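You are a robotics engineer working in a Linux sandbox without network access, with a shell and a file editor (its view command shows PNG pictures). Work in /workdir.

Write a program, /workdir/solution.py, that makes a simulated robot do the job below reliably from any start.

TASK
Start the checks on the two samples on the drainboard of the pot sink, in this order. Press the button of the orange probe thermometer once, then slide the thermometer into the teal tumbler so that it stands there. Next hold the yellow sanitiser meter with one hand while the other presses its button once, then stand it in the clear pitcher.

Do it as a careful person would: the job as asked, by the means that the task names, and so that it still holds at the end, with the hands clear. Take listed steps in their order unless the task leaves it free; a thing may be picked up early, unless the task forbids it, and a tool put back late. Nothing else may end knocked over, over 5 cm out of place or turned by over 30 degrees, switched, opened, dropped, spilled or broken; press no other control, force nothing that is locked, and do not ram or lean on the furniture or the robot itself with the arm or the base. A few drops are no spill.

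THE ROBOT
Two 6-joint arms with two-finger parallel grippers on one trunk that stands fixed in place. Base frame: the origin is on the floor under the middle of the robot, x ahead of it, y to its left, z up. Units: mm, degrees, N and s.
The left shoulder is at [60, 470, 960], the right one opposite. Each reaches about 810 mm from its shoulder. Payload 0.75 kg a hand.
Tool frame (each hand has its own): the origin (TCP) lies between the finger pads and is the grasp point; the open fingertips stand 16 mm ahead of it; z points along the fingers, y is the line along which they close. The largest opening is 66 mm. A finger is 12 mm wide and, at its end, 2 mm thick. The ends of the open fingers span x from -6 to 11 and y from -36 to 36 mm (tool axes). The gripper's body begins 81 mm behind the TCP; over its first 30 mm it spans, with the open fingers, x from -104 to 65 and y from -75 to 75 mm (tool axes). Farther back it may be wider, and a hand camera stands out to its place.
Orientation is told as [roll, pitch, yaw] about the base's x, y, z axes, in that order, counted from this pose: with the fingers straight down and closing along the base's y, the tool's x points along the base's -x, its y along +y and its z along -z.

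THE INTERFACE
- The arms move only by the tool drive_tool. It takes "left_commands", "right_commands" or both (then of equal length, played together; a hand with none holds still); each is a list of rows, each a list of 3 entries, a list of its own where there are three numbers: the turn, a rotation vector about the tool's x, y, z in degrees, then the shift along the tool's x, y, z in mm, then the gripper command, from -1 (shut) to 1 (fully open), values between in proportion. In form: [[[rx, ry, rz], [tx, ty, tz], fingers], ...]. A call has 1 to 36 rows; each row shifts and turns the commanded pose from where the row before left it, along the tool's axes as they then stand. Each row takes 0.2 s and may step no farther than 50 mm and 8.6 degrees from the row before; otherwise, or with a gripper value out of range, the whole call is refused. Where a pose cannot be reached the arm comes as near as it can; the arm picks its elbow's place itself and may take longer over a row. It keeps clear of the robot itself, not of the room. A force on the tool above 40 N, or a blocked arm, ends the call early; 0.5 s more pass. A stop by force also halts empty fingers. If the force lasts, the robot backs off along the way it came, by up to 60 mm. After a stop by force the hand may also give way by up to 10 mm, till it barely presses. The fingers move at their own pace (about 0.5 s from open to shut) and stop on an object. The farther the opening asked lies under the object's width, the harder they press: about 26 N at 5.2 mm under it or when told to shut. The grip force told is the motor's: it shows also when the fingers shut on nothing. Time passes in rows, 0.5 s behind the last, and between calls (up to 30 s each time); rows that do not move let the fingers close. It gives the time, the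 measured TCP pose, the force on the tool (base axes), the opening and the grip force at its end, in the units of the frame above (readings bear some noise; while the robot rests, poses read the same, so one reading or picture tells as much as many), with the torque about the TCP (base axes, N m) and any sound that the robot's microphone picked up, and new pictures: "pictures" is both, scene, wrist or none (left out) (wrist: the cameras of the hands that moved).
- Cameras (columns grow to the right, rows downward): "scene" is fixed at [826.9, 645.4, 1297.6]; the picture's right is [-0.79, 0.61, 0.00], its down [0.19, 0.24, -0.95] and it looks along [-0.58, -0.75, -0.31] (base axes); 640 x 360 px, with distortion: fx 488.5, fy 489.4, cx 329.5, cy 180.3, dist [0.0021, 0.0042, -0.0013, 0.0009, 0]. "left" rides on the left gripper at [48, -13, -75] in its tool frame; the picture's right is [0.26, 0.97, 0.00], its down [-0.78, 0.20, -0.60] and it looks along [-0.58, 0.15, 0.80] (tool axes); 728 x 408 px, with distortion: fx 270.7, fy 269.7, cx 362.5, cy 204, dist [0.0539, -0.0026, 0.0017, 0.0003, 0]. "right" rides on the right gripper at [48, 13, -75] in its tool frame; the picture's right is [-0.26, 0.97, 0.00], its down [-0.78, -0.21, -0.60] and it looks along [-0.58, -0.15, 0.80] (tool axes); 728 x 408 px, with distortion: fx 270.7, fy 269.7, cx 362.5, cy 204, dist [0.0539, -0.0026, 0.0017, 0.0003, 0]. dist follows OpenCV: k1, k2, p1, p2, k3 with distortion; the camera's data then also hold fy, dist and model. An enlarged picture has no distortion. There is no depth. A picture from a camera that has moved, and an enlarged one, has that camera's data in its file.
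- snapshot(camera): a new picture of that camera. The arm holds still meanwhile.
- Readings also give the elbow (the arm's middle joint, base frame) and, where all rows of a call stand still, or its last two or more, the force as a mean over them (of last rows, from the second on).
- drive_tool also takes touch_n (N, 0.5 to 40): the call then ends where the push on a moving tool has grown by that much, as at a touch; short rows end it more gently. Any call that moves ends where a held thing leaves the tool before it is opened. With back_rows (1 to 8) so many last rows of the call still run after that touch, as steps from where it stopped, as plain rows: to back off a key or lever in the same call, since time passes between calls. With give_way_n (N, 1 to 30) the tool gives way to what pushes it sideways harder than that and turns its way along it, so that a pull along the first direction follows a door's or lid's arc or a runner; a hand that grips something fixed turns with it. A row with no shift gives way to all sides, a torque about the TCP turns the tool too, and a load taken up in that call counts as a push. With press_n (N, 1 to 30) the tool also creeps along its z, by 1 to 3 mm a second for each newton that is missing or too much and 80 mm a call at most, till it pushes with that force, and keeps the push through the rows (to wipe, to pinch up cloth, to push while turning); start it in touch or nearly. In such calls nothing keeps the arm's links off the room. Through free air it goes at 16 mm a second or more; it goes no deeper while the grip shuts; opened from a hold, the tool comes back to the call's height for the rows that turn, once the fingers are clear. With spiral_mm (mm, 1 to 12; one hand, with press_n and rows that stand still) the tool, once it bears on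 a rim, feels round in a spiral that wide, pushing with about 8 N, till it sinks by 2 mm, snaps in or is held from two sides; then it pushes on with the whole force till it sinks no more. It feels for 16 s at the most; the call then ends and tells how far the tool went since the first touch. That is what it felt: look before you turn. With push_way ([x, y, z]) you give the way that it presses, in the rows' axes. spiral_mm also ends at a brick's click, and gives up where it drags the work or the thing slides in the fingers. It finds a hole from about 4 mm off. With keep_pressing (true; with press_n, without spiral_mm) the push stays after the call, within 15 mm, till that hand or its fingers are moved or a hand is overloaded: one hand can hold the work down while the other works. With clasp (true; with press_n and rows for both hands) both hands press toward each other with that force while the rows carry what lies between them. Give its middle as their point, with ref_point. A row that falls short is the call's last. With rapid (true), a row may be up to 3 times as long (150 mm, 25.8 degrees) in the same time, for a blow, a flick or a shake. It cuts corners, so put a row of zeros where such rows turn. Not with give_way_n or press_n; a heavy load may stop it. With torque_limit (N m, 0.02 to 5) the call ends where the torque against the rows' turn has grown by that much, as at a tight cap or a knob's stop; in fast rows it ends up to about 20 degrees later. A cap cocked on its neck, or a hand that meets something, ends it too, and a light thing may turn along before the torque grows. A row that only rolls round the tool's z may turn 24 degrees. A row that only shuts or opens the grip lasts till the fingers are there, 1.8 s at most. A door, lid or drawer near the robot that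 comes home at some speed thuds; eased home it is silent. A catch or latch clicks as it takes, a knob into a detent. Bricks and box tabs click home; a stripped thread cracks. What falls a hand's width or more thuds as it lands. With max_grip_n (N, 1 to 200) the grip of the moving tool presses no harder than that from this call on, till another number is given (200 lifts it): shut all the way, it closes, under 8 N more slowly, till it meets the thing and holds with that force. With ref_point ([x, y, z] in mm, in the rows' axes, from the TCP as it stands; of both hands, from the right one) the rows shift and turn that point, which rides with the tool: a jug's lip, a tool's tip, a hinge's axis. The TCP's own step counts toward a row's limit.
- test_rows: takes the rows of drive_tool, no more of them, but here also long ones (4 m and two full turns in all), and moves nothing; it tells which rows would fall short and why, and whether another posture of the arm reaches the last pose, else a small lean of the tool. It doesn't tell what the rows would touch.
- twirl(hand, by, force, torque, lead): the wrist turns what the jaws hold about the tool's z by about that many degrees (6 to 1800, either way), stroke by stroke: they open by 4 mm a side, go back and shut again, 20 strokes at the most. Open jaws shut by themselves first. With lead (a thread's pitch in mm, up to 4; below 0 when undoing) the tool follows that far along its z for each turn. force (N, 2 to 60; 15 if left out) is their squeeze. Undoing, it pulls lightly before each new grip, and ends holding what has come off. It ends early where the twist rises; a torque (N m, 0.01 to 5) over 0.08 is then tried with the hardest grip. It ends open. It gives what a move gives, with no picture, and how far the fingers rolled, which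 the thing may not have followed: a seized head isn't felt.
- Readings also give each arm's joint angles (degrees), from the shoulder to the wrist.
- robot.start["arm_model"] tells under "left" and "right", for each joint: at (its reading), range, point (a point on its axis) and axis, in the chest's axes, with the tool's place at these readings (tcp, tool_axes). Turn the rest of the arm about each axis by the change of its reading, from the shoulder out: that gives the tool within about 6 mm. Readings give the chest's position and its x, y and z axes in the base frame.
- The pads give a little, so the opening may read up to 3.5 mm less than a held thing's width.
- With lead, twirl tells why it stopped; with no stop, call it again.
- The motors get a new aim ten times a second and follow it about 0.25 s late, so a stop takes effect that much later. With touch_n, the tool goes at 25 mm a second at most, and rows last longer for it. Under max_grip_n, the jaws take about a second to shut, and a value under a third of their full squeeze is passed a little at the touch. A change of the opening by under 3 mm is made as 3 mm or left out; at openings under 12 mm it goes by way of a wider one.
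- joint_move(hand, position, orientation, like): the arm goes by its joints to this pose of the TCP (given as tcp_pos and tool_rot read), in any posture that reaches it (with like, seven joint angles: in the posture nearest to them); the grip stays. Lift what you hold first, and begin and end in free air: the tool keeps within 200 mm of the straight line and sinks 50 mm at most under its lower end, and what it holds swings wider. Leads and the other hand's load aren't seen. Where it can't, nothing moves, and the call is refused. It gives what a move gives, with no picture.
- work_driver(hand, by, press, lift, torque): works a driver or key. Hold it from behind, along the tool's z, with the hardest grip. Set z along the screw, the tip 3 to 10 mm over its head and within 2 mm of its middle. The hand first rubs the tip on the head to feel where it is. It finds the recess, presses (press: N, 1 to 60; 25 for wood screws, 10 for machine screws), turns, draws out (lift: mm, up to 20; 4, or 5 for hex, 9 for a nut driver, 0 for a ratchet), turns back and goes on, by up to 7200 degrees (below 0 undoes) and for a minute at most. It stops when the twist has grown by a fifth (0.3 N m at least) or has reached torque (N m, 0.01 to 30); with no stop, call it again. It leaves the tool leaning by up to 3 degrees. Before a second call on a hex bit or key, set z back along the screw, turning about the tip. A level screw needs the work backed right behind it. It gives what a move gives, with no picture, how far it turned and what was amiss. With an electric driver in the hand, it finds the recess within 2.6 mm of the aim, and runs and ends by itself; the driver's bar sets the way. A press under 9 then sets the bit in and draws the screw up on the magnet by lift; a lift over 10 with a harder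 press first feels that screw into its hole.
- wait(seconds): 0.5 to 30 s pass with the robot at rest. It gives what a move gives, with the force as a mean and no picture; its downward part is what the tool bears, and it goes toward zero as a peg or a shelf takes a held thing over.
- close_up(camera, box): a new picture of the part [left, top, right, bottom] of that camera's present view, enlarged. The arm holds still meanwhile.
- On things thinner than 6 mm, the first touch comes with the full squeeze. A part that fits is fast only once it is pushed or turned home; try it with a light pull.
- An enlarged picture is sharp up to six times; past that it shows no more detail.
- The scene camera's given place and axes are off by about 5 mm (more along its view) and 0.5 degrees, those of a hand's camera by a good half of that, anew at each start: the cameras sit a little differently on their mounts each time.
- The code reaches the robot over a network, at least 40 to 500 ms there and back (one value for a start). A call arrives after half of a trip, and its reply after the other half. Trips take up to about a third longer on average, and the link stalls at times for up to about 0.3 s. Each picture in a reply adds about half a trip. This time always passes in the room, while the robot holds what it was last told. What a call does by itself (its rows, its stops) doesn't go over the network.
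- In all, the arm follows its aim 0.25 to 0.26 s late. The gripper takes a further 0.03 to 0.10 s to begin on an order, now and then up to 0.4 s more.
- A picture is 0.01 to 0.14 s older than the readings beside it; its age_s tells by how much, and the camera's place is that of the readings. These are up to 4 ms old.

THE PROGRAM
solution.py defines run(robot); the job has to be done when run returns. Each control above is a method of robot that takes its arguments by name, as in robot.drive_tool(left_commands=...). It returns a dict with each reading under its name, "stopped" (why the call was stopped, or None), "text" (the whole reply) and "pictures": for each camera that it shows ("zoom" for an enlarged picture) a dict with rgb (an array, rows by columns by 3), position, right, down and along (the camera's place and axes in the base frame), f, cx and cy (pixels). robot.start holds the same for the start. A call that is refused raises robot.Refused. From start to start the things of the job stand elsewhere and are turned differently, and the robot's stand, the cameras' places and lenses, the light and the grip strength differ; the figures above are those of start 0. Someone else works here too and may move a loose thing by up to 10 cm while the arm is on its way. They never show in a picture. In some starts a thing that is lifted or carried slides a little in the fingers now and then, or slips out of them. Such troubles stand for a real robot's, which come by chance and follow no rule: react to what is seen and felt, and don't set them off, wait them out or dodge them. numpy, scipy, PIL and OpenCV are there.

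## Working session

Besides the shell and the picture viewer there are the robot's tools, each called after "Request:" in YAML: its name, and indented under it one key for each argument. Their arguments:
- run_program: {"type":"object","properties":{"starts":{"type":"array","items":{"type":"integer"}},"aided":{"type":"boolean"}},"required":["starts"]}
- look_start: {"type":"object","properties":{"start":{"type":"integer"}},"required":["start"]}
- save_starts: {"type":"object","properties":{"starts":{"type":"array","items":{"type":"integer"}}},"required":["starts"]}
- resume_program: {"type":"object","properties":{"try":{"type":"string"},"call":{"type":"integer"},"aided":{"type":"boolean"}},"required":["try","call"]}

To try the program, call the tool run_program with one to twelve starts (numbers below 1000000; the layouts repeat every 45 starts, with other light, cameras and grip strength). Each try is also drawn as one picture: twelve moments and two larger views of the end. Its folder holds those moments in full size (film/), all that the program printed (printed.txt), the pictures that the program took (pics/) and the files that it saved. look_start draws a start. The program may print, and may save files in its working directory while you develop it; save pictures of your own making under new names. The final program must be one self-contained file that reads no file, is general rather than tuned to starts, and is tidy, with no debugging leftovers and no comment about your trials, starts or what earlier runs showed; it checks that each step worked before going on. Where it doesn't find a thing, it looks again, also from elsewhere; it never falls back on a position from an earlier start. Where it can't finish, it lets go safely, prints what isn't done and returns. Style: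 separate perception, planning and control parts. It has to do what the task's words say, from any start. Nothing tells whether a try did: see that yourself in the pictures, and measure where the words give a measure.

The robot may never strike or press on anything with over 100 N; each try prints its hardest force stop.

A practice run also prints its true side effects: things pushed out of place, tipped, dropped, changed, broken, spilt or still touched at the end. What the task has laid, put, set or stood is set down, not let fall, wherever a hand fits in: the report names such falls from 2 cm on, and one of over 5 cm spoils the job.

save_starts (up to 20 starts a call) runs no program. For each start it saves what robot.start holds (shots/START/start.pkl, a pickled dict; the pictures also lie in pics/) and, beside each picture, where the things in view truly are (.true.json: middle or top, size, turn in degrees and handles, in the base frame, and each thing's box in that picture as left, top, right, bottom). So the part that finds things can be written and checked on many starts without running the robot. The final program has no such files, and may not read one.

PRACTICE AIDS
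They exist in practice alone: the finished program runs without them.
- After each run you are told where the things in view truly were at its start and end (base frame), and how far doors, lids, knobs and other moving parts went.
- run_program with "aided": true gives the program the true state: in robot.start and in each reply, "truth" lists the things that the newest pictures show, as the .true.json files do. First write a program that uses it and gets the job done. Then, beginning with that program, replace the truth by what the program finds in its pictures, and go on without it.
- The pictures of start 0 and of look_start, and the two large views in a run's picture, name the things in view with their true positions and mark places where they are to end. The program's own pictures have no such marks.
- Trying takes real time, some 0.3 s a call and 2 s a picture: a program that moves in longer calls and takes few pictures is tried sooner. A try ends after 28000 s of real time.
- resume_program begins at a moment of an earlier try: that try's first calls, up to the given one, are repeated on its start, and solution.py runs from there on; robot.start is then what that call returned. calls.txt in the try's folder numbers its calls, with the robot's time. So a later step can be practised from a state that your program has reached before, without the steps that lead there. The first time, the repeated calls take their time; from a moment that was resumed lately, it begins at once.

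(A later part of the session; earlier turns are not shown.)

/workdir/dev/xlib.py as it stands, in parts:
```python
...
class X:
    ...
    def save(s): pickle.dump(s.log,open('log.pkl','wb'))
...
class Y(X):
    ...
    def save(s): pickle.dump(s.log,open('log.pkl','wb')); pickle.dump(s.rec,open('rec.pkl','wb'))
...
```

Request:
run_program:
  starts: [35,36,37,38,39,40,41,42,43,44]
  aided: false

```text
start 35: the program ran to its end; ended at 306 s after 141 calls; force stops 0; side effects: none; picture: runs/054_start35/film.png
truly, at the start (base frame, mm): probe thermometer on key middle [503.0, 78.0, 922.0], slid to -0.0 (shut 0.0, open 4.0); probe thermometer middle [545.0, 161.0, 904.0], turned 153.0 degrees; teal cup top [386.0, 292.0, 897.0], turned -8.0 degrees; sanitiser meter middle [364.0, 109.0, 904.0], turned 176.0 degrees; sanitiser meter on key middle [358.0, 13.0, 922.0], slid to -0.0 (shut 0.0, open 4.0); pitcher sink top [420.0, -133.0, 897.0], turned -37.0 degrees; tumbler middle [386.0, 292.0, 956.0], turned -8.0 degrees; pitcher middle [445.0, -152.0, 977.0], turned -37.0 degrees
truly, at the end (base frame, mm): probe thermometer on key middle [377.0, 269.0, 1102.0], slid to -0.0 (shut 0.0, open 4.0); probe thermometer middle [381.0, 280.0, 1009.0], turned 166.0 degrees; teal cup top [386.0, 292.0, 897.0], turned -7.0 degrees; sanitiser meter middle [431.0, -132.0, 1004.0], turned -91.0 degrees; sanitiser meter on key middle [464.0, -133.0, 1097.0], slid to -0.0 (shut 0.0, open 4.0); tumbler middle [386.0, 292.0, 956.0], turned -7.0 degrees; pitcher middle [445.0, -152.0, 977.0], turned -37.0 degrees
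truly, parts that move: probe thermometer on key slides from 0 (shut) to 4 (open) mm: -0 at the start, -0 to 3.7 on the way, -0 at the end; sanitiser meter on key slides from 0 (shut) to 4 (open) mm: -0 at the start, -0 to 2.5 on the way, -0 at the end

start 36: the program ran to its end; ended at 345 s after 171 calls; force stops 0; side effects: none; picture: runs/054_start36/film.png
truly, at the start (base frame, mm): probe thermometer on key middle [547.0, -101.0, 922.0], slid to -0.0 (shut 0.0, open 4.0); probe thermometer middle [501.0, -21.0, 904.0], turned -151.0 degrees; teal cup top [359.0, 141.0, 897.0], turned 50.0 degrees; sanitiser meter middle [380.0, -104.0, 904.0], turned 180.0 degrees; sanitiser meter on key middle [380.0, -200.0, 922.0], slid to -0.0 (shut 0.0, open 4.0); pitcher middle [430.0, -305.0, 977.0], turned 179.0 degrees; tumbler middle [359.0, 141.0, 956.0], turned 50.0 degrees
truly, at the end (base frame, mm): probe thermometer middle [364.0, 153.0, 1009.0], turned -26.0 degrees; teal cup top [359.0, 141.0, 897.0], turned 50.0 degrees; sanitiser meter middle [471.0, -297.0, 1004.0], turned -42.0 degrees; sanitiser meter on key middle [493.0, -274.0, 1097.0], slid to -0.0 (shut 0.0, open 4.0); pitcher middle [430.0, -305.0, 977.0], turned 179.0 degrees; tumbler middle [359.0, 141.0, 956.0], turned 50.0 degrees
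truly, parts that move: probe thermometer on key slides from 0 (shut) to 4 (open) mm: -0 at the start, -0 to 2.9 on the way, -0 at the end; sanitiser meter on key slides from 0 (shut) to 4 (open) mm: -0 at the start, -0 to 2.8 on the way, -0 at the end

start 37: the program ran to its end; ended at 514 s after 209 calls; force stops 0; side effects: none; picture: runs/054_start37/film.png
truly, at the start (base frame, mm): probe thermometer on key middle [706.0, 272.0, 922.0], slid to -0.0 (shut 0.0, open 4.0); probe thermometer middle [659.0, 192.0, 904.0], turned -30.0 degrees; sanitiser meter middle [470.0, 146.0, 904.0], turned 162.0 degrees; sanitiser meter on key middle [439.0, 55.0, 922.0], slid to -0.0 (shut 0.0, open 4.0); pitcher middle [446.0, -112.0, 977.0], turned -175.0 degrees; tumbler middle [424.0, 349.0, 956.0], turned -97.0 degrees
truly, at the end (base frame, mm): probe thermometer on key middle [434.0, 327.0, 1102.0], slid to -0.0 (shut 0.0, open 4.0); probe thermometer middle [429.0, 337.0, 1009.0], turned -149.0 degrees; sanitiser meter middle [475.0, -122.0, 1004.0], turned 167.0 degrees; sanitiser meter on key middle [469.0, -154.0, 1097.0], slid to -0.0 (shut 0.0, open 4.0); tumbler middle [424.0, 349.0, 956.0], turned -97.0 degrees; pitcher middle [446.0, -113.0, 977.0], turned -174.0 degrees
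truly, parts that move: probe thermometer on key slides from 0 (shut) to 4 (open) mm: -0 at the start, -0 to 2.6 on the way, -0 at the end; sanitiser meter on key slides from 0 (shut) to 4 (open) mm: -0 at the start, -0 to 3.2 on the way, -0 at the end
Trouble: the thermometer's button did not click
Trouble: the left arm stopped: stopped in row 7 (left hand): the held thing left the tool; the commanded pose is now the measured one
Trouble: the left arm stopped: stopped in row 6 (left hand): the held thing left the tool; the commanded pose is now the measured one
Trouble: the left arm stopped: stopped in row 7 (left hand): the held thing left the tool; the commanded pose is now the measured one
Trouble: the left arm stopped: stopped in row 5 (left hand): the held thing left the tool; the commanded pose is now the measured one

start 38: the program ran to its end; ended at 305 s after 149 calls; force stops 0; side effects: none; picture: runs/054_start38/film.png
truly, at the start (base frame, mm): probe thermometer on key middle [583.0, 67.0, 922.0], slid to -0.0 (shut 0.0, open 4.0); probe thermometer middle [566.0, 158.0, 904.0], turned -169.0 degrees; teal cup top [455.0, 327.0, 897.0], turned 49.0 degrees; sanitiser meter middle [345.0, 132.0, 904.0], turned 175.0 degrees; sanitiser meter on key middle [337.0, 36.0, 922.0], slid to -0.0 (shut 0.0, open 4.0); pitcher middle [379.0, -97.0, 977.0], turned 2.0 degrees; tumbler middle [455.0, 327.0, 956.0], turned 49.0 degrees
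truly, at the end (base frame, mm): probe thermometer on key middle [461.0, 303.0, 1102.0], slid to -0.0 (shut 0.0, open 4.0); probe thermometer middle [459.0, 315.0, 1009.0], turned -170.0 degrees; sanitiser meter middle [352.0, -110.0, 1004.0], turned -168.0 degrees; sanitiser meter on key middle [358.0, -142.0, 1097.0], slid to -0.0 (shut 0.0, open 4.0); tumbler middle [455.0, 327.0, 956.0], turned 49.0 degrees; pitcher middle [379.0, -97.0, 977.0], turned 2.0 degrees
truly, parts that move: probe thermometer on key slides from 0 (shut) to 4 (open) mm: -0 at the start, -0 to 4 on the way, -0 at the end; sanitiser meter on key slides from 0 (shut) to 4 (open) mm: -0 at the start, -0 to 3 on the way, -0 at the end

start 39: the program ran to its end; ended at 354 s after 161 calls; force stops 0; side effects: none; picture: runs/054_start39/film.png
truly, at the start (base frame, mm): probe thermometer on key middle [607.0, 110.0, 922.0], slid to -0.0 (shut 0.0, open 4.0); probe thermometer middle [551.0, 36.0, 904.0], turned -37.0 degrees; teal cup top [486.0, 220.0, 897.0], turned 140.0 degrees; sanitiser meter middle [386.0, 41.0, 904.0], turned 180.0 degrees; sanitiser meter on key middle [386.0, -55.0, 922.0], slid to -0.0 (shut 0.0, open 4.0); pitcher middle [451.0, -209.0, 977.0], turned -11.0 degrees; tumbler middle [486.0, 220.0, 956.0], turned 140.0 degrees
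truly, at the end (base frame, mm): probe thermometer middle [482.0, 233.0, 1009.0], turned 11.0 degrees; teal cup top [486.0, 220.0, 897.0], turned 140.0 degrees; sanitiser meter middle [423.0, -191.0, 1004.0], turned -17.0 degrees; sanitiser meter on key middle [434.0, -161.0, 1097.0], slid to -0.0 (shut 0.0, open 4.0); pitcher middle [451.0, -209.0, 977.0], turned -11.0 degrees; tumbler middle [486.0, 220.0, 956.0], turned 140.0 degrees
truly, parts that move: probe thermometer on key slides from 0 (shut) to 4 (open) mm: -0 at the start, -0 to 3.8 on the way, -0 at the end; sanitiser meter on key slides from 0 (shut) to 4 (open) mm: -0 at the start, -0 to 3.1 on the way, -0 at the end

start 40: the simulator could not run this start; take another

start 41: the program ran to its end; ended at 299 s after 146 calls; force stops 0; side effects: none; picture: runs/054_start41/film.png
truly, at the start (base frame, mm): probe thermometer on key middle [575.0, -26.0, 922.0], slid to -0.0 (shut 0.0, open 4.0); probe thermometer middle [574.0, -118.0, 904.0], turned -1.0 degrees; teal cup top [341.0, 147.0, 897.0], turned 103.0 degrees; sanitiser meter middle [373.0, -61.0, 904.0], turned -53.0 degrees; sanitiser meter on key middle [450.0, -3.0, 922.0], slid to -0.0 (shut 0.0, open 4.0); tumbler middle [341.0, 147.0, 956.0], turned 103.0 degrees; pitcher middle [366.0, -260.0, 977.0], turned 175.0 degrees
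truly, at the end (base frame, mm): probe thermometer on key middle [337.0, 170.0, 1102.0], slid to -0.0 (shut 0.0, open 4.0); probe thermometer middle [339.0, 159.0, 1009.0], turned 11.0 degrees; sanitiser meter middle [397.0, -251.0, 1004.0], turned 1.0 degrees; sanitiser meter on key middle [396.0, -219.0, 1097.0], slid to -0.0 (shut 0.0, open 4.0); pitcher middle [366.0, -260.0, 977.0], turned 175.0 degrees; tumbler middle [341.0, 147.0, 956.0], turned 103.0 degrees
truly, parts that move: probe thermometer on key slides from 0 (shut) to 4 (open) mm: -0 at the start, -0 to 2.6 on the way, -0 at the end; sanitiser meter on key slides from 0 (shut) to 4 (open) mm: -0 at the start, -0 to 3.3 on the way, -0 at the end

start 42: the program ran to its end; ended at 279 s after 128 calls; force stops 0; side effects: none; picture: runs/054_start42/film.png
truly, at the start (base frame, mm): probe thermometer on key middle [560.0, 120.0, 922.0], slid to -0.0 (shut 0.0, open 4.0); probe thermometer middle [625.0, 54.0, 904.0], turned 45.0 degrees; teal cup top [421.0, 283.0, 897.0], turned 31.0 degrees; sanitiser meter middle [480.0, 60.0, 904.0], turned 180.0 degrees; sanitiser meter on key middle [480.0, -36.0, 922.0], slid to -0.0 (shut 0.0, open 4.0); tumbler middle [421.0, 283.0, 956.0], turned 31.0 degrees; pitcher middle [507.0, -186.0, 977.0], turned 5.0 degrees
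truly, at the end (base frame, mm): probe thermometer on key middle [424.0, 261.0, 1103.0], slid to -0.0 (shut 0.0, open 4.0); probe thermometer middle [423.0, 271.0, 1009.0], turned -169.0 degrees; teal cup top [421.0, 283.0, 897.0], turned 32.0 degrees; sanitiser meter middle [481.0, -179.0, 1004.0], turned -29.0 degrees; sanitiser meter on key middle [497.0, -151.0, 1097.0], slid to -0.0 (shut 0.0, open 4.0); tumbler middle [421.0, 283.0, 956.0], turned 32.0 degrees; pitcher middle [507.0, -186.0, 977.0], turned 5.0 degrees
truly, parts that move: probe thermometer on key slides from 0 (shut) to 4 (open) mm: -0 at the start, -0 to 3.7 on the way, -0 at the end; sanitiser meter on key slides from 0 (shut) to 4 (open) mm: -0 at the start, -0 to 2.5 on the way, -0 at the end

start 43: the program ran to its end; ended at 254 s after 131 calls; force stops 0; side effects: none; picture: runs/054_start43/film.png
truly, at the start (base frame, mm): probe thermometer on key middle [440.0, 253.0, 922.0], slid to -0.0 (shut 0.0, open 4.0); probe thermometer middle [528.0, 225.0, 904.0], turned 72.0 degrees; teal cup top [395.0, 343.0, 897.0], turned 89.0 degrees; sanitiser meter middle [343.0, 163.0, 904.0], turned 167.0 degrees; sanitiser meter on key middle [322.0, 69.0, 922.0], slid to -0.0 (shut 0.0, open 4.0); tumbler middle [395.0, 343.0, 956.0], turned 89.0 degrees; pitcher middle [521.0, -6.0, 977.0], turned -25.0 degrees
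truly, at the end (base frame, mm): probe thermometer on key middle [399.0, 319.0, 1102.0], slid to -0.0 (shut 0.0, open 4.0); probe thermometer middle [398.0, 330.0, 1009.0], turned -175.0 degrees; teal cup top [395.0, 343.0, 897.0], turned 88.0 degrees; sanitiser meter middle [495.0, -4.0, 1004.0], turned -154.0 degrees; sanitiser meter on key middle [510.0, -33.0, 1097.0], slid to -0.0 (shut 0.0, open 4.0); tumbler middle [395.0, 343.0, 956.0], turned 88.0 degrees
truly, parts that move: probe thermometer on key slides from 0 (shut) to 4 (open) mm: -0 at the start, -0 to 4 on the way, -0 at the end; sanitiser meter on key slides from 0 (shut) to 4 (open) mm: -0 at the start, -0 to 3.6 on the way, -0 at the end

start 44: the program ran to its end; ended at 271 s after 134 calls; force stops 0; side effects: none; picture: runs/054_start44/film.png
truly, at the start (base frame, mm): probe thermometer on key middle [478.0, 97.0, 922.0], slid to -0.0 (shut 0.0, open 4.0); probe thermometer middle [569.0, 81.0, 904.0], turned 80.0 degrees; teal cup top [506.0, 258.0, 897.0], turned 25.0 degrees; sanitiser meter middle [395.0, 92.0, 904.0], turned 180.0 degrees; sanitiser meter on key middle [395.0, -5.0, 922.0], slid to -0.0 (shut 0.0, open 4.0); pitcher sink top [462.0, -146.0, 897.0], turned -5.0 degrees; pitcher middle [494.0, -149.0, 977.0], turned -5.0 degrees; tumbler middle [506.0, 258.0, 956.0], turned 25.0 degrees
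truly, at the end (base frame, mm): probe thermometer on key middle [515.0, 236.0, 1102.0], slid to -0.0 (shut 0.0, open 4.0); probe thermometer middle [511.0, 246.0, 1009.0], turned -156.0 degrees; teal cup top [506.0, 257.0, 897.0], turned 25.0 degrees; sanitiser meter middle [474.0, -144.0, 1004.0], turned -79.0 degrees; sanitiser meter on key middle [506.0, -138.0, 1097.0], slid to -0.0 (shut 0.0, open 4.0); tumbler middle [506.0, 257.0, 956.0], turned 25.0 degrees; pitcher middle [494.0, -149.0, 977.0], turned -5.0 degrees
truly, parts that move: probe thermometer on key slides from 0 (shut) to 4 (open) mm: -0 at the start, -0 to 3.3 on the way, -0 at the end; sanitiser meter on key slides from 0 (shut) to 4 (open) mm: -0 at the start, -0 to 2.6 on the way, -0 at the end
```

View /workdir/runs/054_start37/film.png

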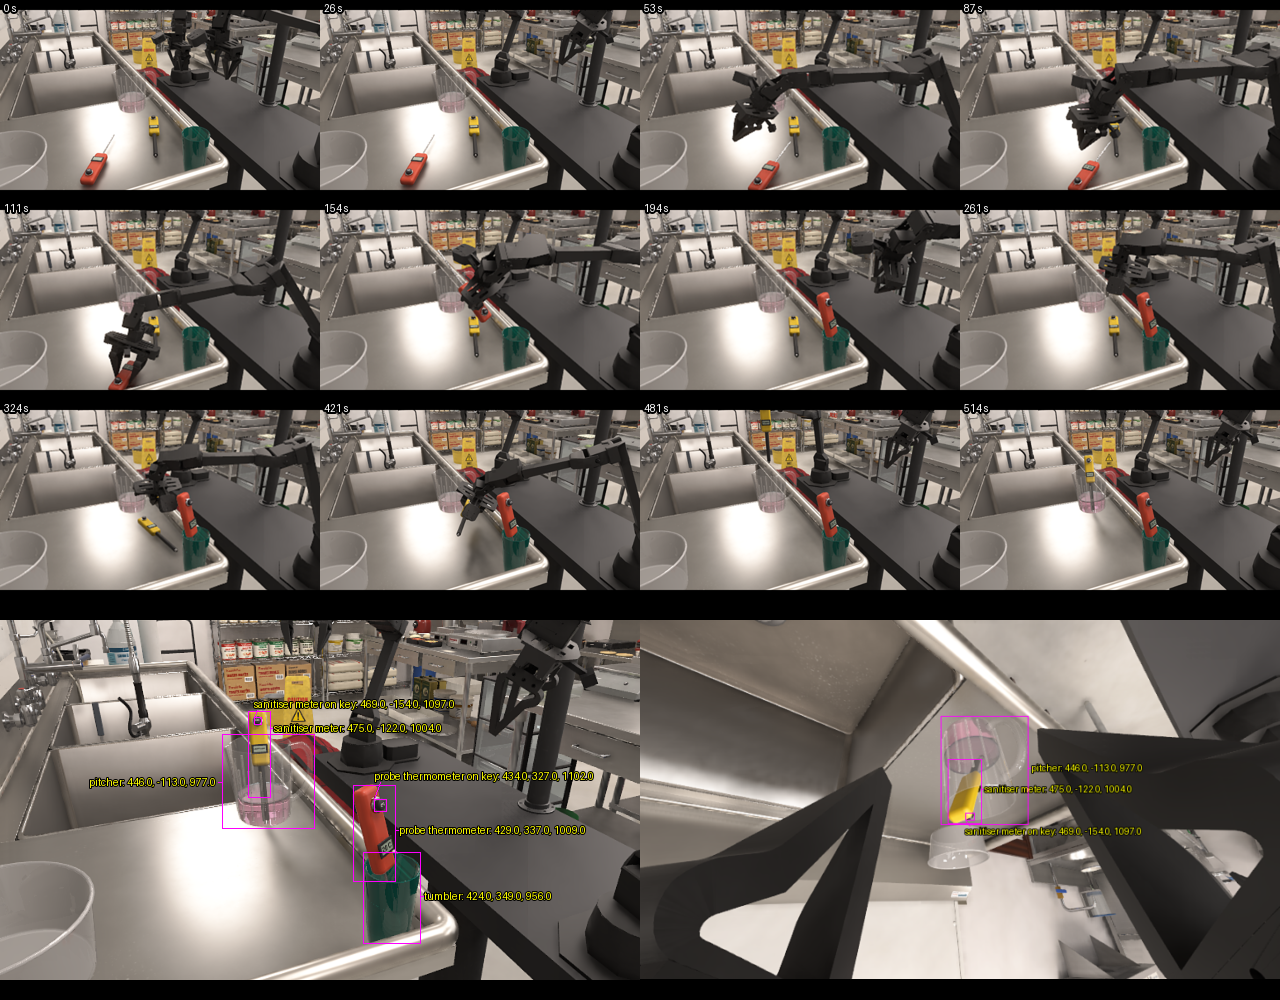

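```bash
cd /workdir; cat runs/054_start37/printed.txt; cut -c1-220 runs/054_start37/calls.txt | head -20; ls runs/054_start37 runs/054_start37/film; ls runs/054_start37/pics | wc -l
```

```text
Trouble: the thermometer's button did not click
Trouble: the left arm stopped: stopped in row 7 (left hand): the held thing left the tool; the commanded pose is now the measured one
Trouble: the left arm stopped: stopped in row 6 (left hand): the held thing left the tool; the commanded pose is now the measured one
Trouble: the left arm stopped: stopped in row 7 (left hand): the held thing left the tool; the commanded pose is now the measured one
Trouble: the left arm stopped: stopped in row 5 (left hand): the held thing left the tool; the commanded pose is now the measured one
1 1.5 s drive_tool
2 3.1 s drive_tool
3 3.3 s snapshot
4 9.8 s drive_tool
5 15.4 s drive_tool
6 15.7 s snapshot
7 16.8 s close_up
8 17.4 s close_up
9 17.9 s close_up
10 18.6 s close_up
11 19.2 s snapshot
12 20.5 s snapshot
13 21.7 s snapshot
14 26.3 s snapshot
15 28.7 s drive_tool
16 34.9 s drive_tool
17 35.2 s snapshot
18 37.7 s drive_tool
19 37.9 s snapshot
20 40.0 s drive_tool
runs/054_start37:
calls.txt
film
film.png
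pics
printed.txt
solution.py

runs/054_start37/film:
00_0s.png
01_26s.png
02_53s.png
03_87s.png
04_111s.png
05_154s.png
06_194s.png
07_261s.png
08_324s.png
09_421s.png
10_481s.png
11_514s.png
136
```

Request:
run_program:
  starts: [85]
  aided: false

```text
start 85: the program ran to its end; ended at 378 s after 173 calls; force stops 0; side effects: none; picture: runs/055_start85/film.png
truly, at the start (base frame, mm): probe thermometer on key middle [499.0, -51.0, 922.0], slid to -0.0 (shut 0.0, open 4.0); probe thermometer middle [511.0, 40.0, 904.0], turned 173.0 degrees; teal cup top [316.0, 161.0, 897.0], turned -52.0 degrees; sanitiser meter middle [417.0, 60.0, 904.0], turned 173.0 degrees; sanitiser meter on key middle [405.0, -35.0, 922.0], slid to -0.0 (shut 0.0, open 4.0); tumbler middle [316.0, 161.0, 956.0], turned -52.0 degrees; pitcher middle [437.0, -220.0, 977.0], turned 177.0 degrees
truly, at the end (base frame, mm): probe thermometer middle [324.0, 171.0, 1009.0], turned -45.0 degrees; teal cup top [316.0, 161.0, 897.0], turned -52.0 degrees; sanitiser meter middle [473.0, -211.0, 1004.0], turned -28.0 degrees; sanitiser meter on key middle [489.0, -183.0, 1097.0], slid to -0.0 (shut 0.0, open 4.0); tumbler middle [316.0, 161.0, 956.0], turned -52.0 degrees; pitcher middle [437.0, -220.0, 977.0], turned 177.0 degrees
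truly, parts that move: probe thermometer on key slides from 0 (shut) to 4 (open) mm: -0 at the start, -0 to 3.2 on the way, -0 at the end; sanitiser meter on key slides from 0 (shut) to 4 (open) mm: -0 at the start, -0 to 3.4 on the way, -0 at the end
```

```bash
cd /workdir; python3 - <<'E'
from PIL import Image, ImageDraw
import glob
ims=[]
for s in [35,36,38,39,41,42,43,44]:
    f=sorted(glob.glob(f'runs/054_start{s}/film/*.png'))[-1]
    im=Image.open(f).convert('RGB').resize((640,360))
    ImageDraw.Draw(im).text((5,5),str(s),fill='yellow')
    ims.append(im)
W=Image.new('RGB',(1280,1440))
for i,im in enumerate(ims): W.paste(im,((i%2)*640,(i//2)*360))
W.save('/tmp/ends054.png')
E
cat runs/054_start*/printed.txt | wc -l
```

```text
5
```

View /tmp/ends054.png

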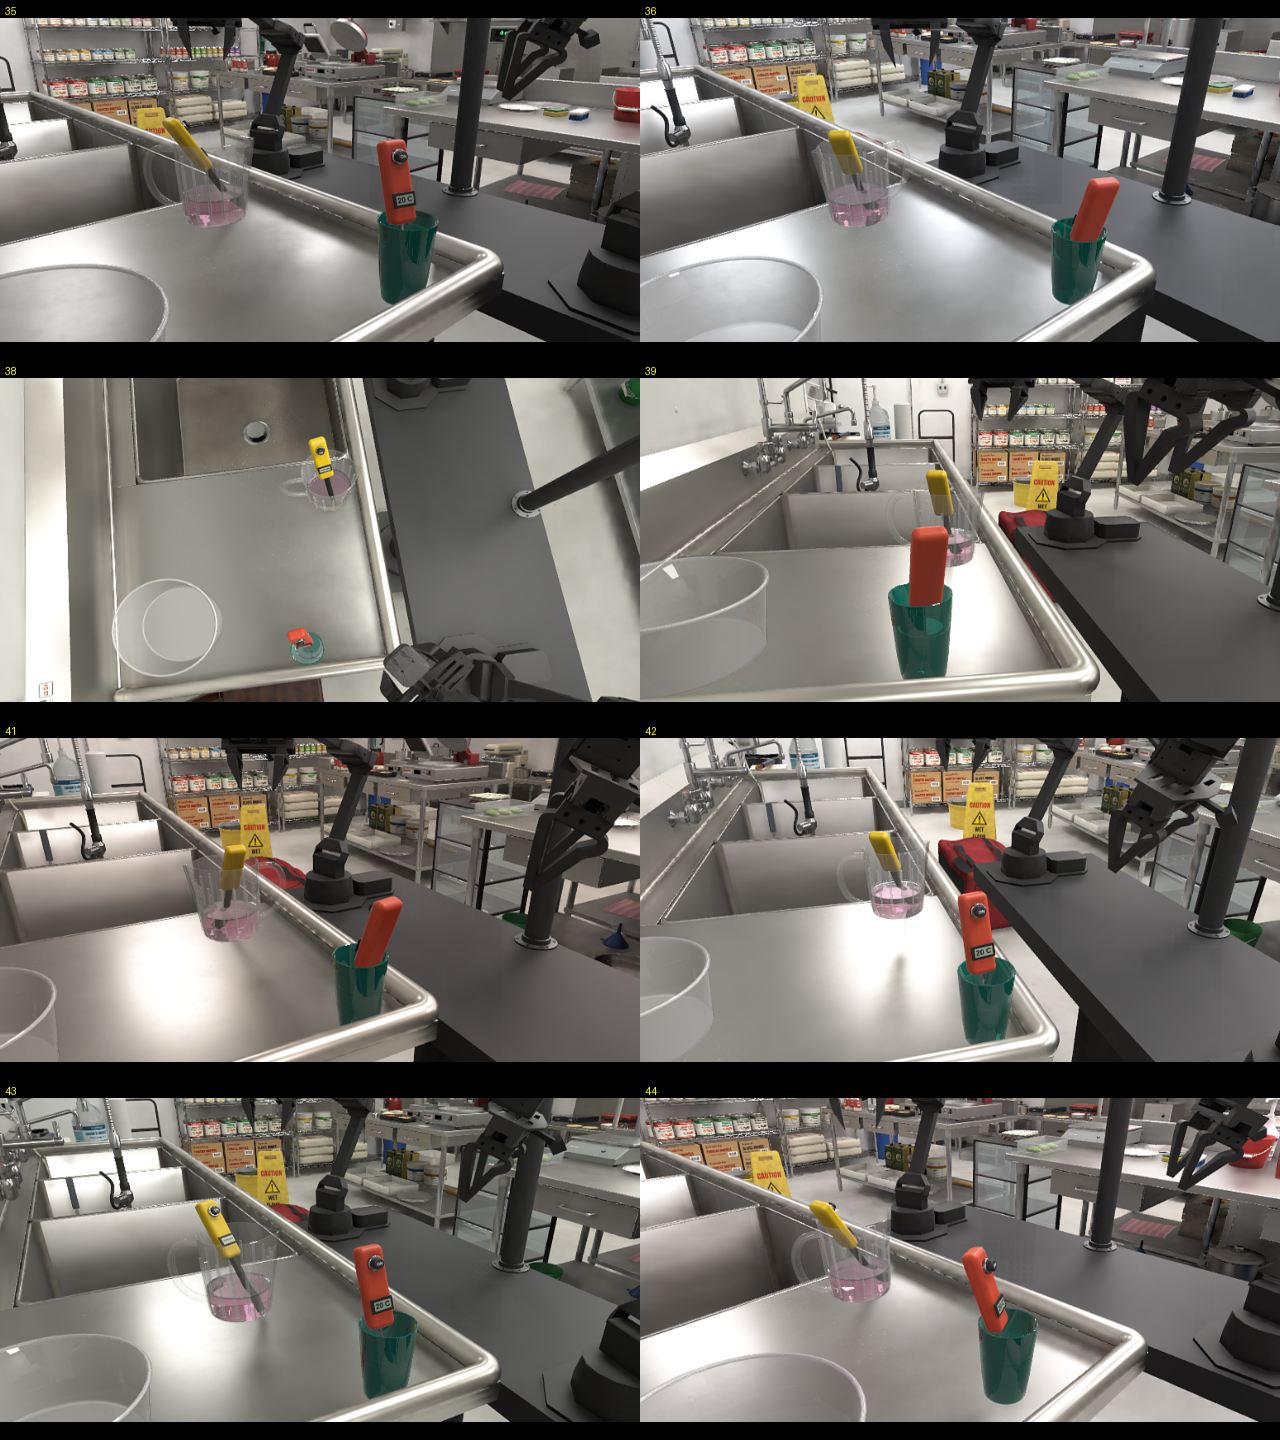

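View /workdir/runs/055_start85/film.png

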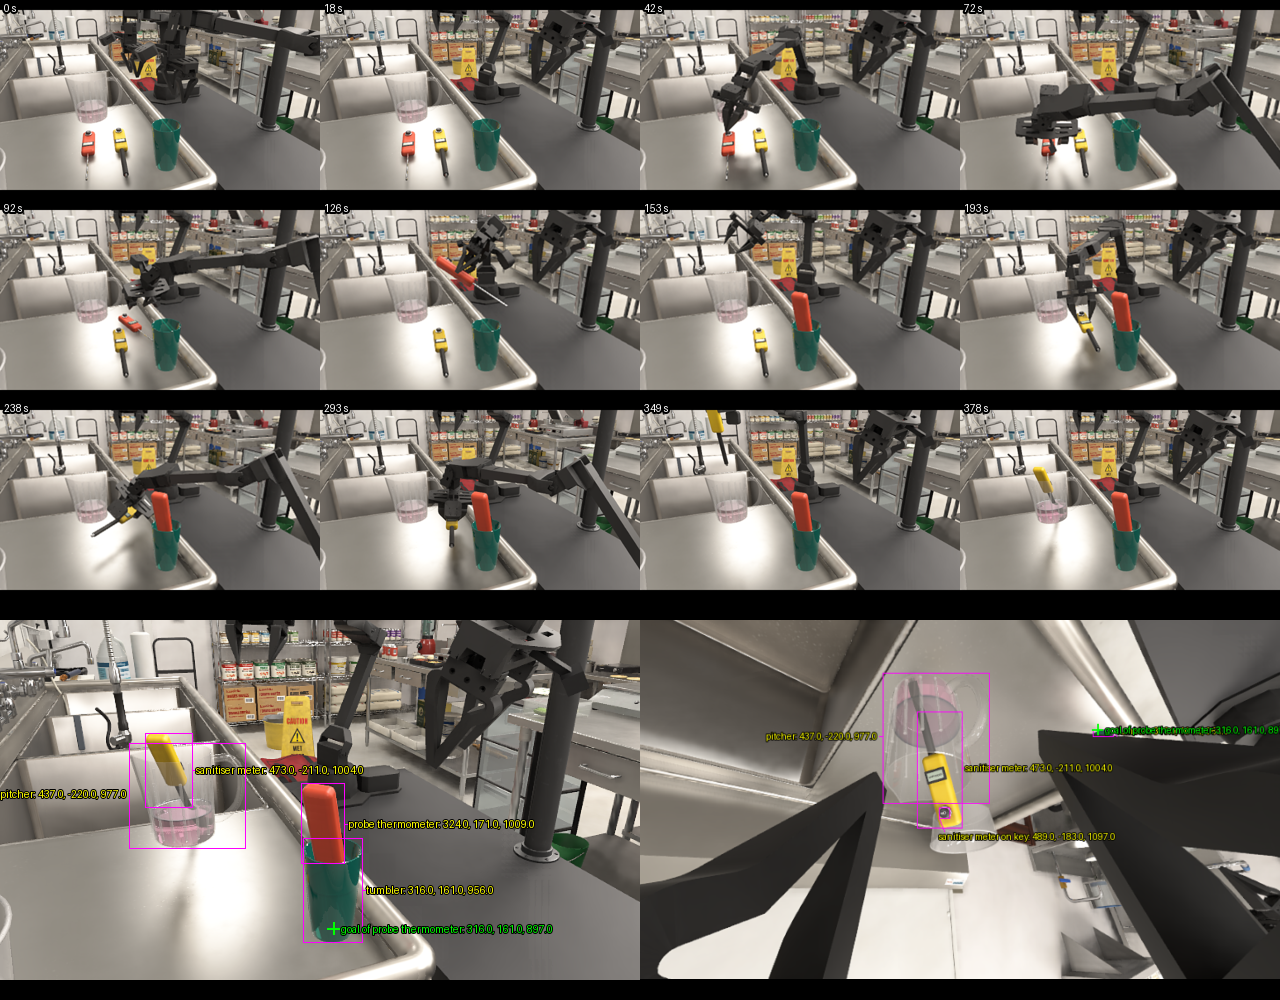

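```bash
cd /workdir; ls runs/054_start37/pics | tr '\n' ' ' | fold -w 200; echo; awk '{printf "%s:%s:%s ", $1,$2,substr($4,1,5)}' runs/054_start37/calls.txt | fold -w 200
```

```text
000_left.json 000_left.png 000_right.json 000_right.png 000_scene.json 000_scene.png 003_scene.json 003_scene.png 008_scene.json 008_scene.png 009_zoom.json 009_zoom.png 010_zoom.json 010_zoom.png 011
_zoom.json 011_zoom.png 012_zoom.json 012_zoom.png 013_left.json 013_left.png 014_right.json 014_right.png 015_scene.json 015_scene.png 016_scene.json 016_scene.png 020_left.json 020_left.png 022_left
.json 022_left.png 039_scene.json 039_scene.png 043_left.json 043_left.png 045_left.json 045_left.png 061_scene.json 061_scene.png 065_left.json 065_left.png 067_left.json 067_left.png 078_scene.json 
078_scene.png 082_left.json 082_left.png 084_left.json 084_left.png 089_left.json 089_left.png 096_left.json 096_left.png 097_scene.json 097_scene.png 098_left.json 098_left.png 101_left.json 101_left
.png 102_scene.json 102_scene.png 103_left.json 103_left.png 107_left.json 107_left.png 112_scene.json 112_scene.png 113_zoom.json 113_zoom.png 118_left.json 118_left.png 120_left.json 120_left.png 13
1_scene.json 131_scene.png 132_zoom.json 132_zoom.png 137_left.json 137_left.png 139_left.json 139_left.png 149_scene.json 149_scene.png 150_zoom.json 150_zoom.png 155_left.json 155_left.png 157_left.
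json 157_left.png 168_scene.json 168_scene.png 169_zoom.json 169_zoom.png 174_left.json 174_left.png 176_left.json 176_left.png 181_left.json 181_left.png 184_left.json 184_left.png 188_right.json 188
_right.png 191_right.json 191_right.png 204_scene.json 204_scene.png 205_zoom.json 205_zoom.png 208_left.json 208_left.png 213_right.json 213_right.png 215_right.json 215_right.png 224_right.json 224_
right.png 226_right.json 226_right.png 227_scene.json 227_scene.png 228_right.json 228_right.png 231_right.json 231_right.png 232_scene.json 232_scene.png 233_right.json 233_right.png 237_right.json 2
37_right.png 241_scene.json 241_scene.png 242_zoom.json 242_zoom.png 243_zoom.json 243_zoom.png 
1:1.5:drive 2:3.1:drive 3:3.3:snaps 4:9.8:drive 5:15.4:drive 6:15.7:snaps 7:16.8:close 8:17.4:close 9:17.9:close 10:18.6:close 11:19.2:snaps 12:20.5:snaps 13:21.7:snaps 14:26.3:snaps 15:28.7:drive 16:
34.9:drive 17:35.2:snaps 18:37.7:drive 19:37.9:snaps 20:40.0:drive 21:41.2:drive 22:42.4:drive 23:43.6:drive 24:44.9:drive 25:46.1:drive 26:47.5:drive 27:48.6:drive 28:50.2:drive 29:53.4:drive 30:59.7
:drive 31:61.2:drive 32:61.6:snaps 33:64.2:drive 34:69.8:drive 35:70.0:snaps 36:72.6:drive 37:72.8:snaps 38:74.9:drive 39:76.1:drive 40:77.3:drive 41:78.5:drive 42:79.8:drive 43:81.0:drive 44:82.2:dri
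ve 45:83.8:drive 46:87.0:drive 47:92.6:drive 48:94.2:drive 49:94.5:snaps 50:98.1:drive 51:104.5:drive 52:104.8:snaps 53:107.3:drive 54:107.6:snaps 55:109.6:drive 56:111.0:drive 57:113.5:drive 58:114.6
:drive 59:117.2:drive 60:123.6:drive 61:125.2:drive 62:125.5:snaps 63:128.6:drive 64:135.2:drive 65:135.5:snaps 66:138.1:drive 67:138.4:snaps 68:140.6:drive 69:142.5:drive 70:144.7:drive 71:144.9:snap
s 72:153.5:drive 73:161.5:drive 74:169.5:drive 75:171.1:drive 76:171.3:snaps 77:172.1:snaps 78:172.7:snaps 79:174.6:drive 80:177.2:drive 81:177.5:snaps 82:178.1:snaps 83:178.7:snaps 84:181.5:drive 85:
182.7:drive 86:185.3:drive 87:185.6:snaps 88:193.8:drive 89:198.0:drive 90:199.4:drive 91:199.7:snaps 92:200.4:close 93:207.6:drive 94:215.7:drive 95:217.8:drive 96:218.1:snaps 97:220.5:drive 98:220.8
:snaps 99:222.9:drive 100:224.3:drive 101:226.9:drive 102:228.1:drive 103:230.7:drive 104:238.7:drive 105:240.7:drive 106:242.3:drive 107:242.6:snaps 108:244.1:close 109:252.8:drive 110:260.9:drive 11
1:263.0:drive 112:263.3:snaps 113:265.8:drive 114:266.0:snaps 115:268.1:drive 116:270.0:drive 117:272.9:drive 118:274.1:drive 119:276.6:drive 120:284.7:drive 121:286.3:drive 122:287.8:drive 123:288.1:
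snaps 124:289.6:close 125:298.5:drive 126:306.6:drive 127:309.1:drive 128:309.3:snaps 129:311.9:drive 130:312.2:snaps 131:313.8:drive 132:315.6:drive 133:317.4:drive 134:320.0:drive 135:321.2:drive 13
6:323.8:drive 137:332.0:drive 138:334.8:drive 139:336.4:drive 140:336.6:snaps 141:337.7:close 142:346.0:drive 143:354.4:drive 144:357.6:drive 145:357.8:snaps 146:360.3:drive 147:360.6:snaps 148:362.0:
drive 149:363.8:drive 150:365.2:drive 151:367.0:drive 152:367.3:snaps 153:373.9:drive 154:374.2:snaps 155:376.1:drive 156:384.2:drive 157:389.3:drive 158:389.5:snaps 159:391.1:drive 160:393.2:drive 16
1:393.5:snaps 162:395.7:drive 163:396.9:drive 164:398.1:drive 165:399.2:drive 166:400.6:drive 167:403.8:drive 168:405.0:drive 169:413.0:drive 170:418.6:drive 171:421.0:drive 172:421.3:snaps 173:422.0:
close 174:432.0:drive 175:434.6:drive 176:434.9:snaps 177:436.6:drive 178:444.6:drive 179:448.9:drive 180:449.2:snaps 181:451.7:drive 182:451.9:snaps 183:454.0:drive 184:455.9:drive 185:457.3:drive 18
6:459.9:drive 187:468.0:drive 188:472.6:drive 189:474.0:drive 190:474.2:snaps 191:480.3:drive 192:480.6:snaps 193:481.2:snaps 194:482.1:snaps 195:483.8:drive 196:488.2:drive 197:488.4:snaps 198:489.1:
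snaps 199:490.2:snaps 200:493.9:drive 201:495.2:drive 202:497.8:drive 203:498.1:snaps 204:506.7:drive 205:511.2:drive 206:512.6:drive 207:512.9:snaps 208:513.7:close 209:514.2:close 
```

```bash
cd /workdir; cat dev/src/f_job.py
```

```text
# ======================================================================================
# The job
# ======================================================================================

class Job:
    """Works through the steps. After each of them, and after any trouble, it looks again and
    plans from what it finds."""

    ROUNDS, REPEATS = 30, 6
    BODY_WIDTHS, PROBE_WIDTHS = (18.0, 45.0), (1.5, 16.0)
    DETOUR_COSTS = (2.5, 4.0, 6.0, 9.0)

    def __init__(self, robot):
        self.world = World(robot.start)
        self.eyes, self.arms = Eyes(robot, self.world), Arms(robot, self.world)
        self.planner = Planner(self.world, robot.start["pictures"])
        self.surveyed, self.finished = False, False
        self.pressed, self.exits, self.troubles = set(), {}, Counter()

    # --- Moving about ---

    def travel(self, hand, tool):
        goal = self.world.solve(hand, tool)
        if not np.isfinite(goal).all():
            raise Trouble(f"out of the {hand} arm's reach")
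        path = plan_travel(self.world, hand, goal)
        self.arms.follow(hand, path, pace=0.7 if self.world.load(hand) else 1.0, eased=True)

    def back_out(self, hand):
        """Leave the way that the hand came in by."""
        way_out = self.exits.pop(hand, [])
        if len(way_out):
            self.arms.glide(hand, *way_out)

    def park(self, hand):
        self.back_out(hand)
        home = lookouts(hand)[0]
        if self.arms.miss(hand, home) > 60:
            self.travel(hand, home)
        self.arms.open_to(hand, MAX_OPENING)

    def clear_hands(self):
        """Take every hand off what it touches, and the empty ones out of the way."""
        world, arms = self.world, self.arms
        for hand in SIDE:
            thing = world.load(hand)
            if thing or hand in self.exits:
                arms.pause(hand)
            if thing and not between(world.openings[hand], self.BODY_WIDTHS):
                world.drop(thing)
                self.exits[hand] = self.planner.withdrawal(hand)
            if not world.load(hand) and arms.squeezes(hand):
                arms.open_to(hand, world.openings[hand] + 16)
                self.exits.setdefault(hand, self.planner.withdrawal(hand))
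        for hand in sorted(SIDE, key=lambda name: bool(world.load(name))):
            (self.back_out if world.load(hand) else self.park)(hand)

    # --- Looking ---

    def survey(self):
        """Find the things and the board, and with them the errors of both arms."""
        world = self.world
        for hand in SIDE:
            if world.tool(hand)[Z, 3] < 1140:
                self.arms.follow(hand, [world.angles(hand) + RISE])
        self.eyes.look("scene")
        self.clear_hands()
        self.locate()
        for thing in THINGS:
            self.eyes.magnify(thing)
        self.eyes.overlook()
        self.tour(world.handle_in_doubt)
        self.surveyed = True

    def look_out(self, hand, tool):
        self.travel(hand, tool)
        self.eyes.look(hand)
        self.eyes.look("scene", self.world.missing())
        self.park(hand)

    def tour(self, in_doubt):
        """Look from one lookout after another for as long as something is in doubt."""
        for index, hand in product(range(len(lookouts("left"))), SIDE):
            if in_doubt() and not self.world.load(hand):
                self.attempt(partial(self.look_out, hand, lookouts(hand)[index]))

    def locate(self):
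        """Check where the things are. Look for missing ones from other places, and closely at
        those that don't rest flat on the board."""
        world = self.world
        self.eyes.look("scene", check_only=True)
        self.tour(world.missing)
        if world.missing():
            raise Trouble(f"the {world.missing()[0].name} is nowhere to be seen")
        for thing in THINGS:
            if thing not in world.flat and not world.holders[thing]:
                self.eyes.magnify(thing)

    def watch(self, hand, thing):
        """Look at a thing with the hand that is about to touch it."""
        expected = self.world.pose(thing)
        if thing not in self.eyes.look(hand, [thing]):
            self.world.doubted.add(thing)
            raise Trouble(f"the {hand} hand does not see the {thing.name}", hand)
        step = offset(expected, self.world.pose(thing))
        if length(step[:3]) > 20 or length(step[3:]) > 15:
            raise Trouble(f"the {thing.name} is not where it was")

    def check_hold(self, thing):
        """Make sure that a hand still holds the instrument, and see how."""
        hand = self.world.holders[thing]
        if not between(self.world.openings[hand], self.BODY_WIDTHS):
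            raise Trouble(f"the {hand} hand does not hold the {thing.name}")
        self.world.put_in_hand(thing, self.world.pose(thing), hand)
        if thing not in self.eyes.look(hand, [thing]):
            raise Trouble(f"the {thing.name} is not seen in the {hand} hand")

    def stands_in(self, thing, vessel):
        world = self.world
        if {thing, vessel} & set(world.missing()) or not world.stands(thing):
            return False
        T = inverse(world.pose(vessel)) @ world.pose(thing)
        tip, halfway = carry(T, [(thing.tip_x, 0, 0), (thing.tip_x + vessel.height / 2, 0, 0)])
        return length(halfway[:2]) < vessel.radius + 5 and tip[Z] < 30

    # --- Handling ---

    def come_to(self, thing, contacts):
        """Bring a hand to just short of its contact, steering by its own camera."""
        world, arms = self.world, self.arms
        _, hand, way = self.planner.choose(thing, contacts)
        if hand is None:
            self.eyes.magnify(thing)
            raise Trouble(f"no hand gets at the {thing.name}")
        if not world.load(OTHER[hand]):
            self.park(OTHER[hand])
        arms.open_to(hand, contacts.openings[OFF])
        self.travel(hand, world.pose(thing) @ way[OFF])
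        self.watch(hand, thing)
        arms.settle(hand, world.pose(thing) @ way[OFF], within=8)
        self.exits[hand] = [world.pose(thing) @ way[OFF]]
        arms.settle(hand, world.pose(thing) @ way[NEAR], within=4)
        self.watch(hand, thing)
        arms.open_to(hand, contacts.openings[AT])
        self.exits[hand] = world.pose(thing) @ way[[NEAR, OFF]]
        return hand, way

    def grip(self, thing, contacts, widths):
        world, arms = self.world, self.arms
        hand, way = self.come_to(thing, contacts)
        arms.settle(hand, world.pose(thing) @ way[NEAR], within=3)
        arms.settle(hand, world.pose(thing) @ way[AT], within=2.5)
        arms.open_to(hand, 0)
        if not between(world.openings[hand], widths):
            raise Trouble(f"the {hand} hand's grip on the {thing.name} is bad", hand)
        return hand, way

    def pick_up(self, thing, picks):
        world = self.world
        hand, way = self.grip(thing, picks, self.BODY_WIDTHS)
        self.exits[hand] = [world.pose(thing) @ way[RAISED]]
        world.put_in_hand(thing, world.pose(thing), hand)
        self.back_out(hand)
        self.check_hold(thing)

    def release(self, hand, thing, T, opening):
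        """Let go of an instrument that rests on the board at T, and see where it lies."""
        self.exits[hand] = ways_to(self.world.tool(hand))[[NEAR, OFF]]
        self.world.put_on_board(thing, T, self.world.LAID_SPREAD)
        self.arms.open_to(hand, opening)
        self.back_out(hand)
        self.eyes.look(hand, [thing])

    def drag(self, thing, holds, goals):
        """Draw an instrument, by its face or its probe, to where the goal contacts are easier."""
        world, arms = self.world, self.arms
        if holds.ways is self.planner.SLIDES.ways:
            hand, way = self.come_to(thing, holds)
            arms.settle(hand, world.pose(thing) @ way[RAISED], within=3)
            arms.glide(hand, world.pose(thing) @ way[AT])
        else:
            hand, way = self.grip(thing, holds, self.PROBE_WIDTHS)
        dragging = self.planner.dragging(thing, hand, way[AT], holds.openings[AT], goals)
        start, path = world.pose(thing), feasible(dragging, f"drag the {thing.name}", hand)
        del self.exits[hand]
        arms.glide(hand, *(path @ way[AT]))
        self.release(hand, thing, path[-1], holds.openings[AT])
        if length(offset(world.pose(thing), start)) < length(offset(world.pose(thing), path[-1])):
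            self.planner.shun(hand, start @ way[NEAR])
            raise Trouble(f"the {thing.name} did not follow the {hand} hand")

    def lay_down(self, thing, T):
        world, hand = self.world, self.world.holders[thing]
        self.travel(hand, shift(z=LIFT) @ T @ world.grasp(thing))
        self.check_hold(thing)
        self.eyes.look("scene", check_only=True)
        tool = shift(z=1.5) @ T @ world.grasp(thing)
        load = load_balls(thing, world.grasp(thing))
        if not np.isfinite(Space(world, hand).costs(tool[None, None], GRASP_OPENING, load)):
            raise Trouble(f"the place for the {thing.name} is no longer free")
        self.exits[hand] = [shift(z=LIFT) @ tool]
        for above in (8, 0):
            self.arms.settle(hand, shift(z=above) @ tool, within=5, slack=12)
        self.release(hand, thing, T, GRASP_OPENING)

    def hold_out(self, thing, tool):
        """Bring a held instrument to where the other hand gets at it."""
        holder = self.world.holders[thing]
        self.park(OTHER[holder])
        self.travel(holder, tool)
        self.check_hold(thing)

    def let_loose(self, hand):
        """Open a hand round a thing that no longer needs it, and draw it straight back."""
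        self.exits[hand] = [self.world.tool(hand) @ shift(z=-WITHDRAW)]
        self.arms.open_to(hand, GRASP_OPENING)
        self.back_out(hand)

    def regrasp(self, thing, prospects, other_way):
        """Give a held instrument to the other hand, or lay it down to be picked up anew."""
        world, planner, giver = self.world, self.planner, self.world.holders[thing]
        takeovers = planner.picks(thing, prospects, other_way, behind=True)
        meeting = planner.meeting_face_on(thing, takeovers)
        laying = planner.laying(thing, planner.picks(thing, prospects))
        if laying[0] < meeting[0]:
            self.lay_down(thing, laying[1])
            return
        self.hold_out(thing, feasible(meeting, f"change the grasp on the {thing.name}"))
        takeovers = planner.beside(takeovers, giver, world.grasp(thing))
        taker, _ = self.grip(thing, takeovers, world.openings[giver] + np.array([-5, 5]))
        del self.exits[taker]
        world.put_in_hand(thing, world.pose(thing), taker)
        self.let_loose(giver)
        self.park(giver)
        self.check_hold(thing)

    def take(self, thing, outlook, plan):
        """Get an instrument into a hand so that the next step is easy, and return that step's
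        poses. outlook tells its cost for any grasp, and plan plans it for the present one. The
        instrument may go by other places and the other hand, but each such detour counts for more."""
        world, planner = self.world, self.planner
        prospects = planner.prospects(thing, outlook)
        for detour in self.DETOUR_COSTS:
            other_way = detour + planner.least(prospects)
            if not world.holders[thing]:
                picks = planner.picks(thing, prospects, other_way)
                choice = planner.drag_choice(thing, picks, other_way)
                if choice:
                    self.drag(thing, *choice)
                    continue
                self.pick_up(thing, picks)
            if outlook(world.holders[thing], world.grasp(thing)) <= other_way + 0.5:
                cost, poses = plan(thing)
                if np.isfinite(cost):
                    return poses
            self.regrasp(thing, prospects, other_way)
        raise Trouble(f"no grasp on the {thing.name} suits")

    # --- The steps ---

    def press(self, thing):
        """Press the button. The meter is held for it, and so is a thermometer whose button no
        hand gets at."""
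        world, planner, arms = self.world, self.planner, self.arms
        contacts = planner.PRESSES
        if thing is METER or world.holders[thing] or planner.choose(thing, contacts)[1] is None:
            self.hold_out(thing, self.take(thing, planner.holding_cost, planner.meeting_to_press))
            contacts = planner.beside(contacts, world.holders[thing], world.grasp(thing))
        hand, way = self.come_to(thing, contacts)
        T, clicks = world.pose(thing), arms.clicks
        try:
            arms.settle(hand, T @ way[RAISED])
            arms.push(hand, T @ way[AT], -T[:3, Z])
            self.back_out(hand)
        finally:
            if arms.clicks > clicks:
                self.pressed.add(thing)
        if thing not in self.pressed:
            raise Trouble(f"the {thing.name}'s button did not click")

    def stand(self, thing, vessel):
        """Stand an instrument in its vessel."""
        world, arms, insertion = self.world, self.arms, partial(self.planner.insertion, thing, vessel)
        poses = self.take(thing, lambda hand, grasp: insertion(hand, grasp)[0],
                          lambda held: insertion(world.holders[held], world.grasp(held)))
        hand = world.holders[thing]
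        self.park(OTHER[hand])

        def tool(index):
            return world.pose(vessel) @ poses[index] @ world.grasp(thing)

        def tip():
            return place(inverse(world.grasp(thing)), (thing.tip_x, 0, 0))

        def aim_miss(index):
            """Look at the instrument and the vessel; how far is the tip from its place?"""
            self.check_hold(thing)
            seen = self.eyes.look("scene", [vessel, thing]) | self.eyes.look(hand, [vessel])
            if vessel not in seen:
                seen = self.eyes.look(OTHER[hand], [vessel, thing])
            if vessel not in seen and index == 0:
                world.doubted.add(vessel)
                raise Trouble(f"the {vessel.name} is not seen", hand)
            return arms.miss(hand, tool(index), tip())

        self.travel(hand, shift(z=10) @ tool(0))
        for _ in range(4):
            miss = aim_miss(0)
            if miss > 45:
                raise Trouble(f"the {thing.name} is not over the {vessel.name}")
            arms.settle(hand, tool(0), within=4, point=tip())
            if miss < 16:
                break
        self.exits[hand] = [tool(0)]
        arms.glide(hand, tool(1), tool(2))
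        self.exits[hand] = [tool(1), tool(0)]
        if aim_miss(2) > vessel.radius:
            raise Trouble(f"the {thing.name} is not in the {vessel.name}")
        self.exits[hand] = [tool(2), tool(1), tool(0)]
        arms.glide(hand, tool(3), tool(4))
        arms.settle(hand, tool(4), within=4, point=tip())
        world.put(thing, world.pose(thing))
        world.doubted.add(thing)
        self.let_loose(hand)
        self.eyes.look(hand, [thing])

    def steps_left(self):
        """What is still to do, in its order: in words, with the instrument, and as a call."""
        steps = []
        for thing, vessel in ((THERMOMETER, TUMBLER), (METER, PITCHER)):
            if thing not in self.pressed:
                steps.append((f"press the {thing.name}'s button", thing, partial(self.press, thing)))
            if not self.stands_in(thing, vessel):
                steps.append((f"stand the {thing.name} in the {vessel.name}", thing,
                              partial(self.stand, thing, vessel)))
        return steps

    def let_go(self, but=None):
        """Lay down whatever the hands hold."""
        for thing in {self.world.load(hand) for hand in SIDE} - {None, but}:
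            self.lay_down(thing, self.take(thing, any_grasp, self.planner.laying_aside))
            self.clear_hands()

    def attempt(self, action):
        """Say whether an action gets through without trouble, and learn from it if not."""
        try:
            action()
        except Trouble as trouble:
            print(f"Trouble: {trouble}")
            self.troubles[str(trouble)] += 1
            if trouble.blamed:
                self.planner.shun(trouble.blamed, self.world.tool(trouble.blamed))
            return False
        return True

    def next_step(self):
        if not self.surveyed:
            self.survey()
        self.clear_hands()
        self.locate()
        self.finished = not self.steps_left()
        for _, thing, step in self.steps_left()[:1]:
            self.let_go(but=thing)
            step()

    def work(self):
        for _ in range(self.ROUNDS):
            self.attempt(self.next_step)
            if self.finished:
                return
            if max(self.troubles.values(), default=0) > self.REPEATS:
                break
        for action in (self.clear_hands, self.let_go) * 3:
            self.attempt(action)
        print("Not done:", "; ".join(words for words, _, _ in self.steps_left()))


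def run(robot):
    Job(robot).work()
```

```bash
cd /workdir; python3 - <<'E'
from PIL import Image, ImageDraw
names=['112_scene','131_scene','149_scene','168_scene','120_left','139_left','157_left','176_left']
W=Image.new('RGB',(1280,1440))
for i,n in enumerate(names):
    im=Image.open(f'runs/054_start37/pics/{n}.png').convert('RGB').resize((640,360))
    ImageDraw.Draw(im).text((5,5),n,fill='yellow')
    W.paste(im,((i%2)*640,(i//2)*360))
W.save('/tmp/s37.png')
E
```

```text
(no output)
```

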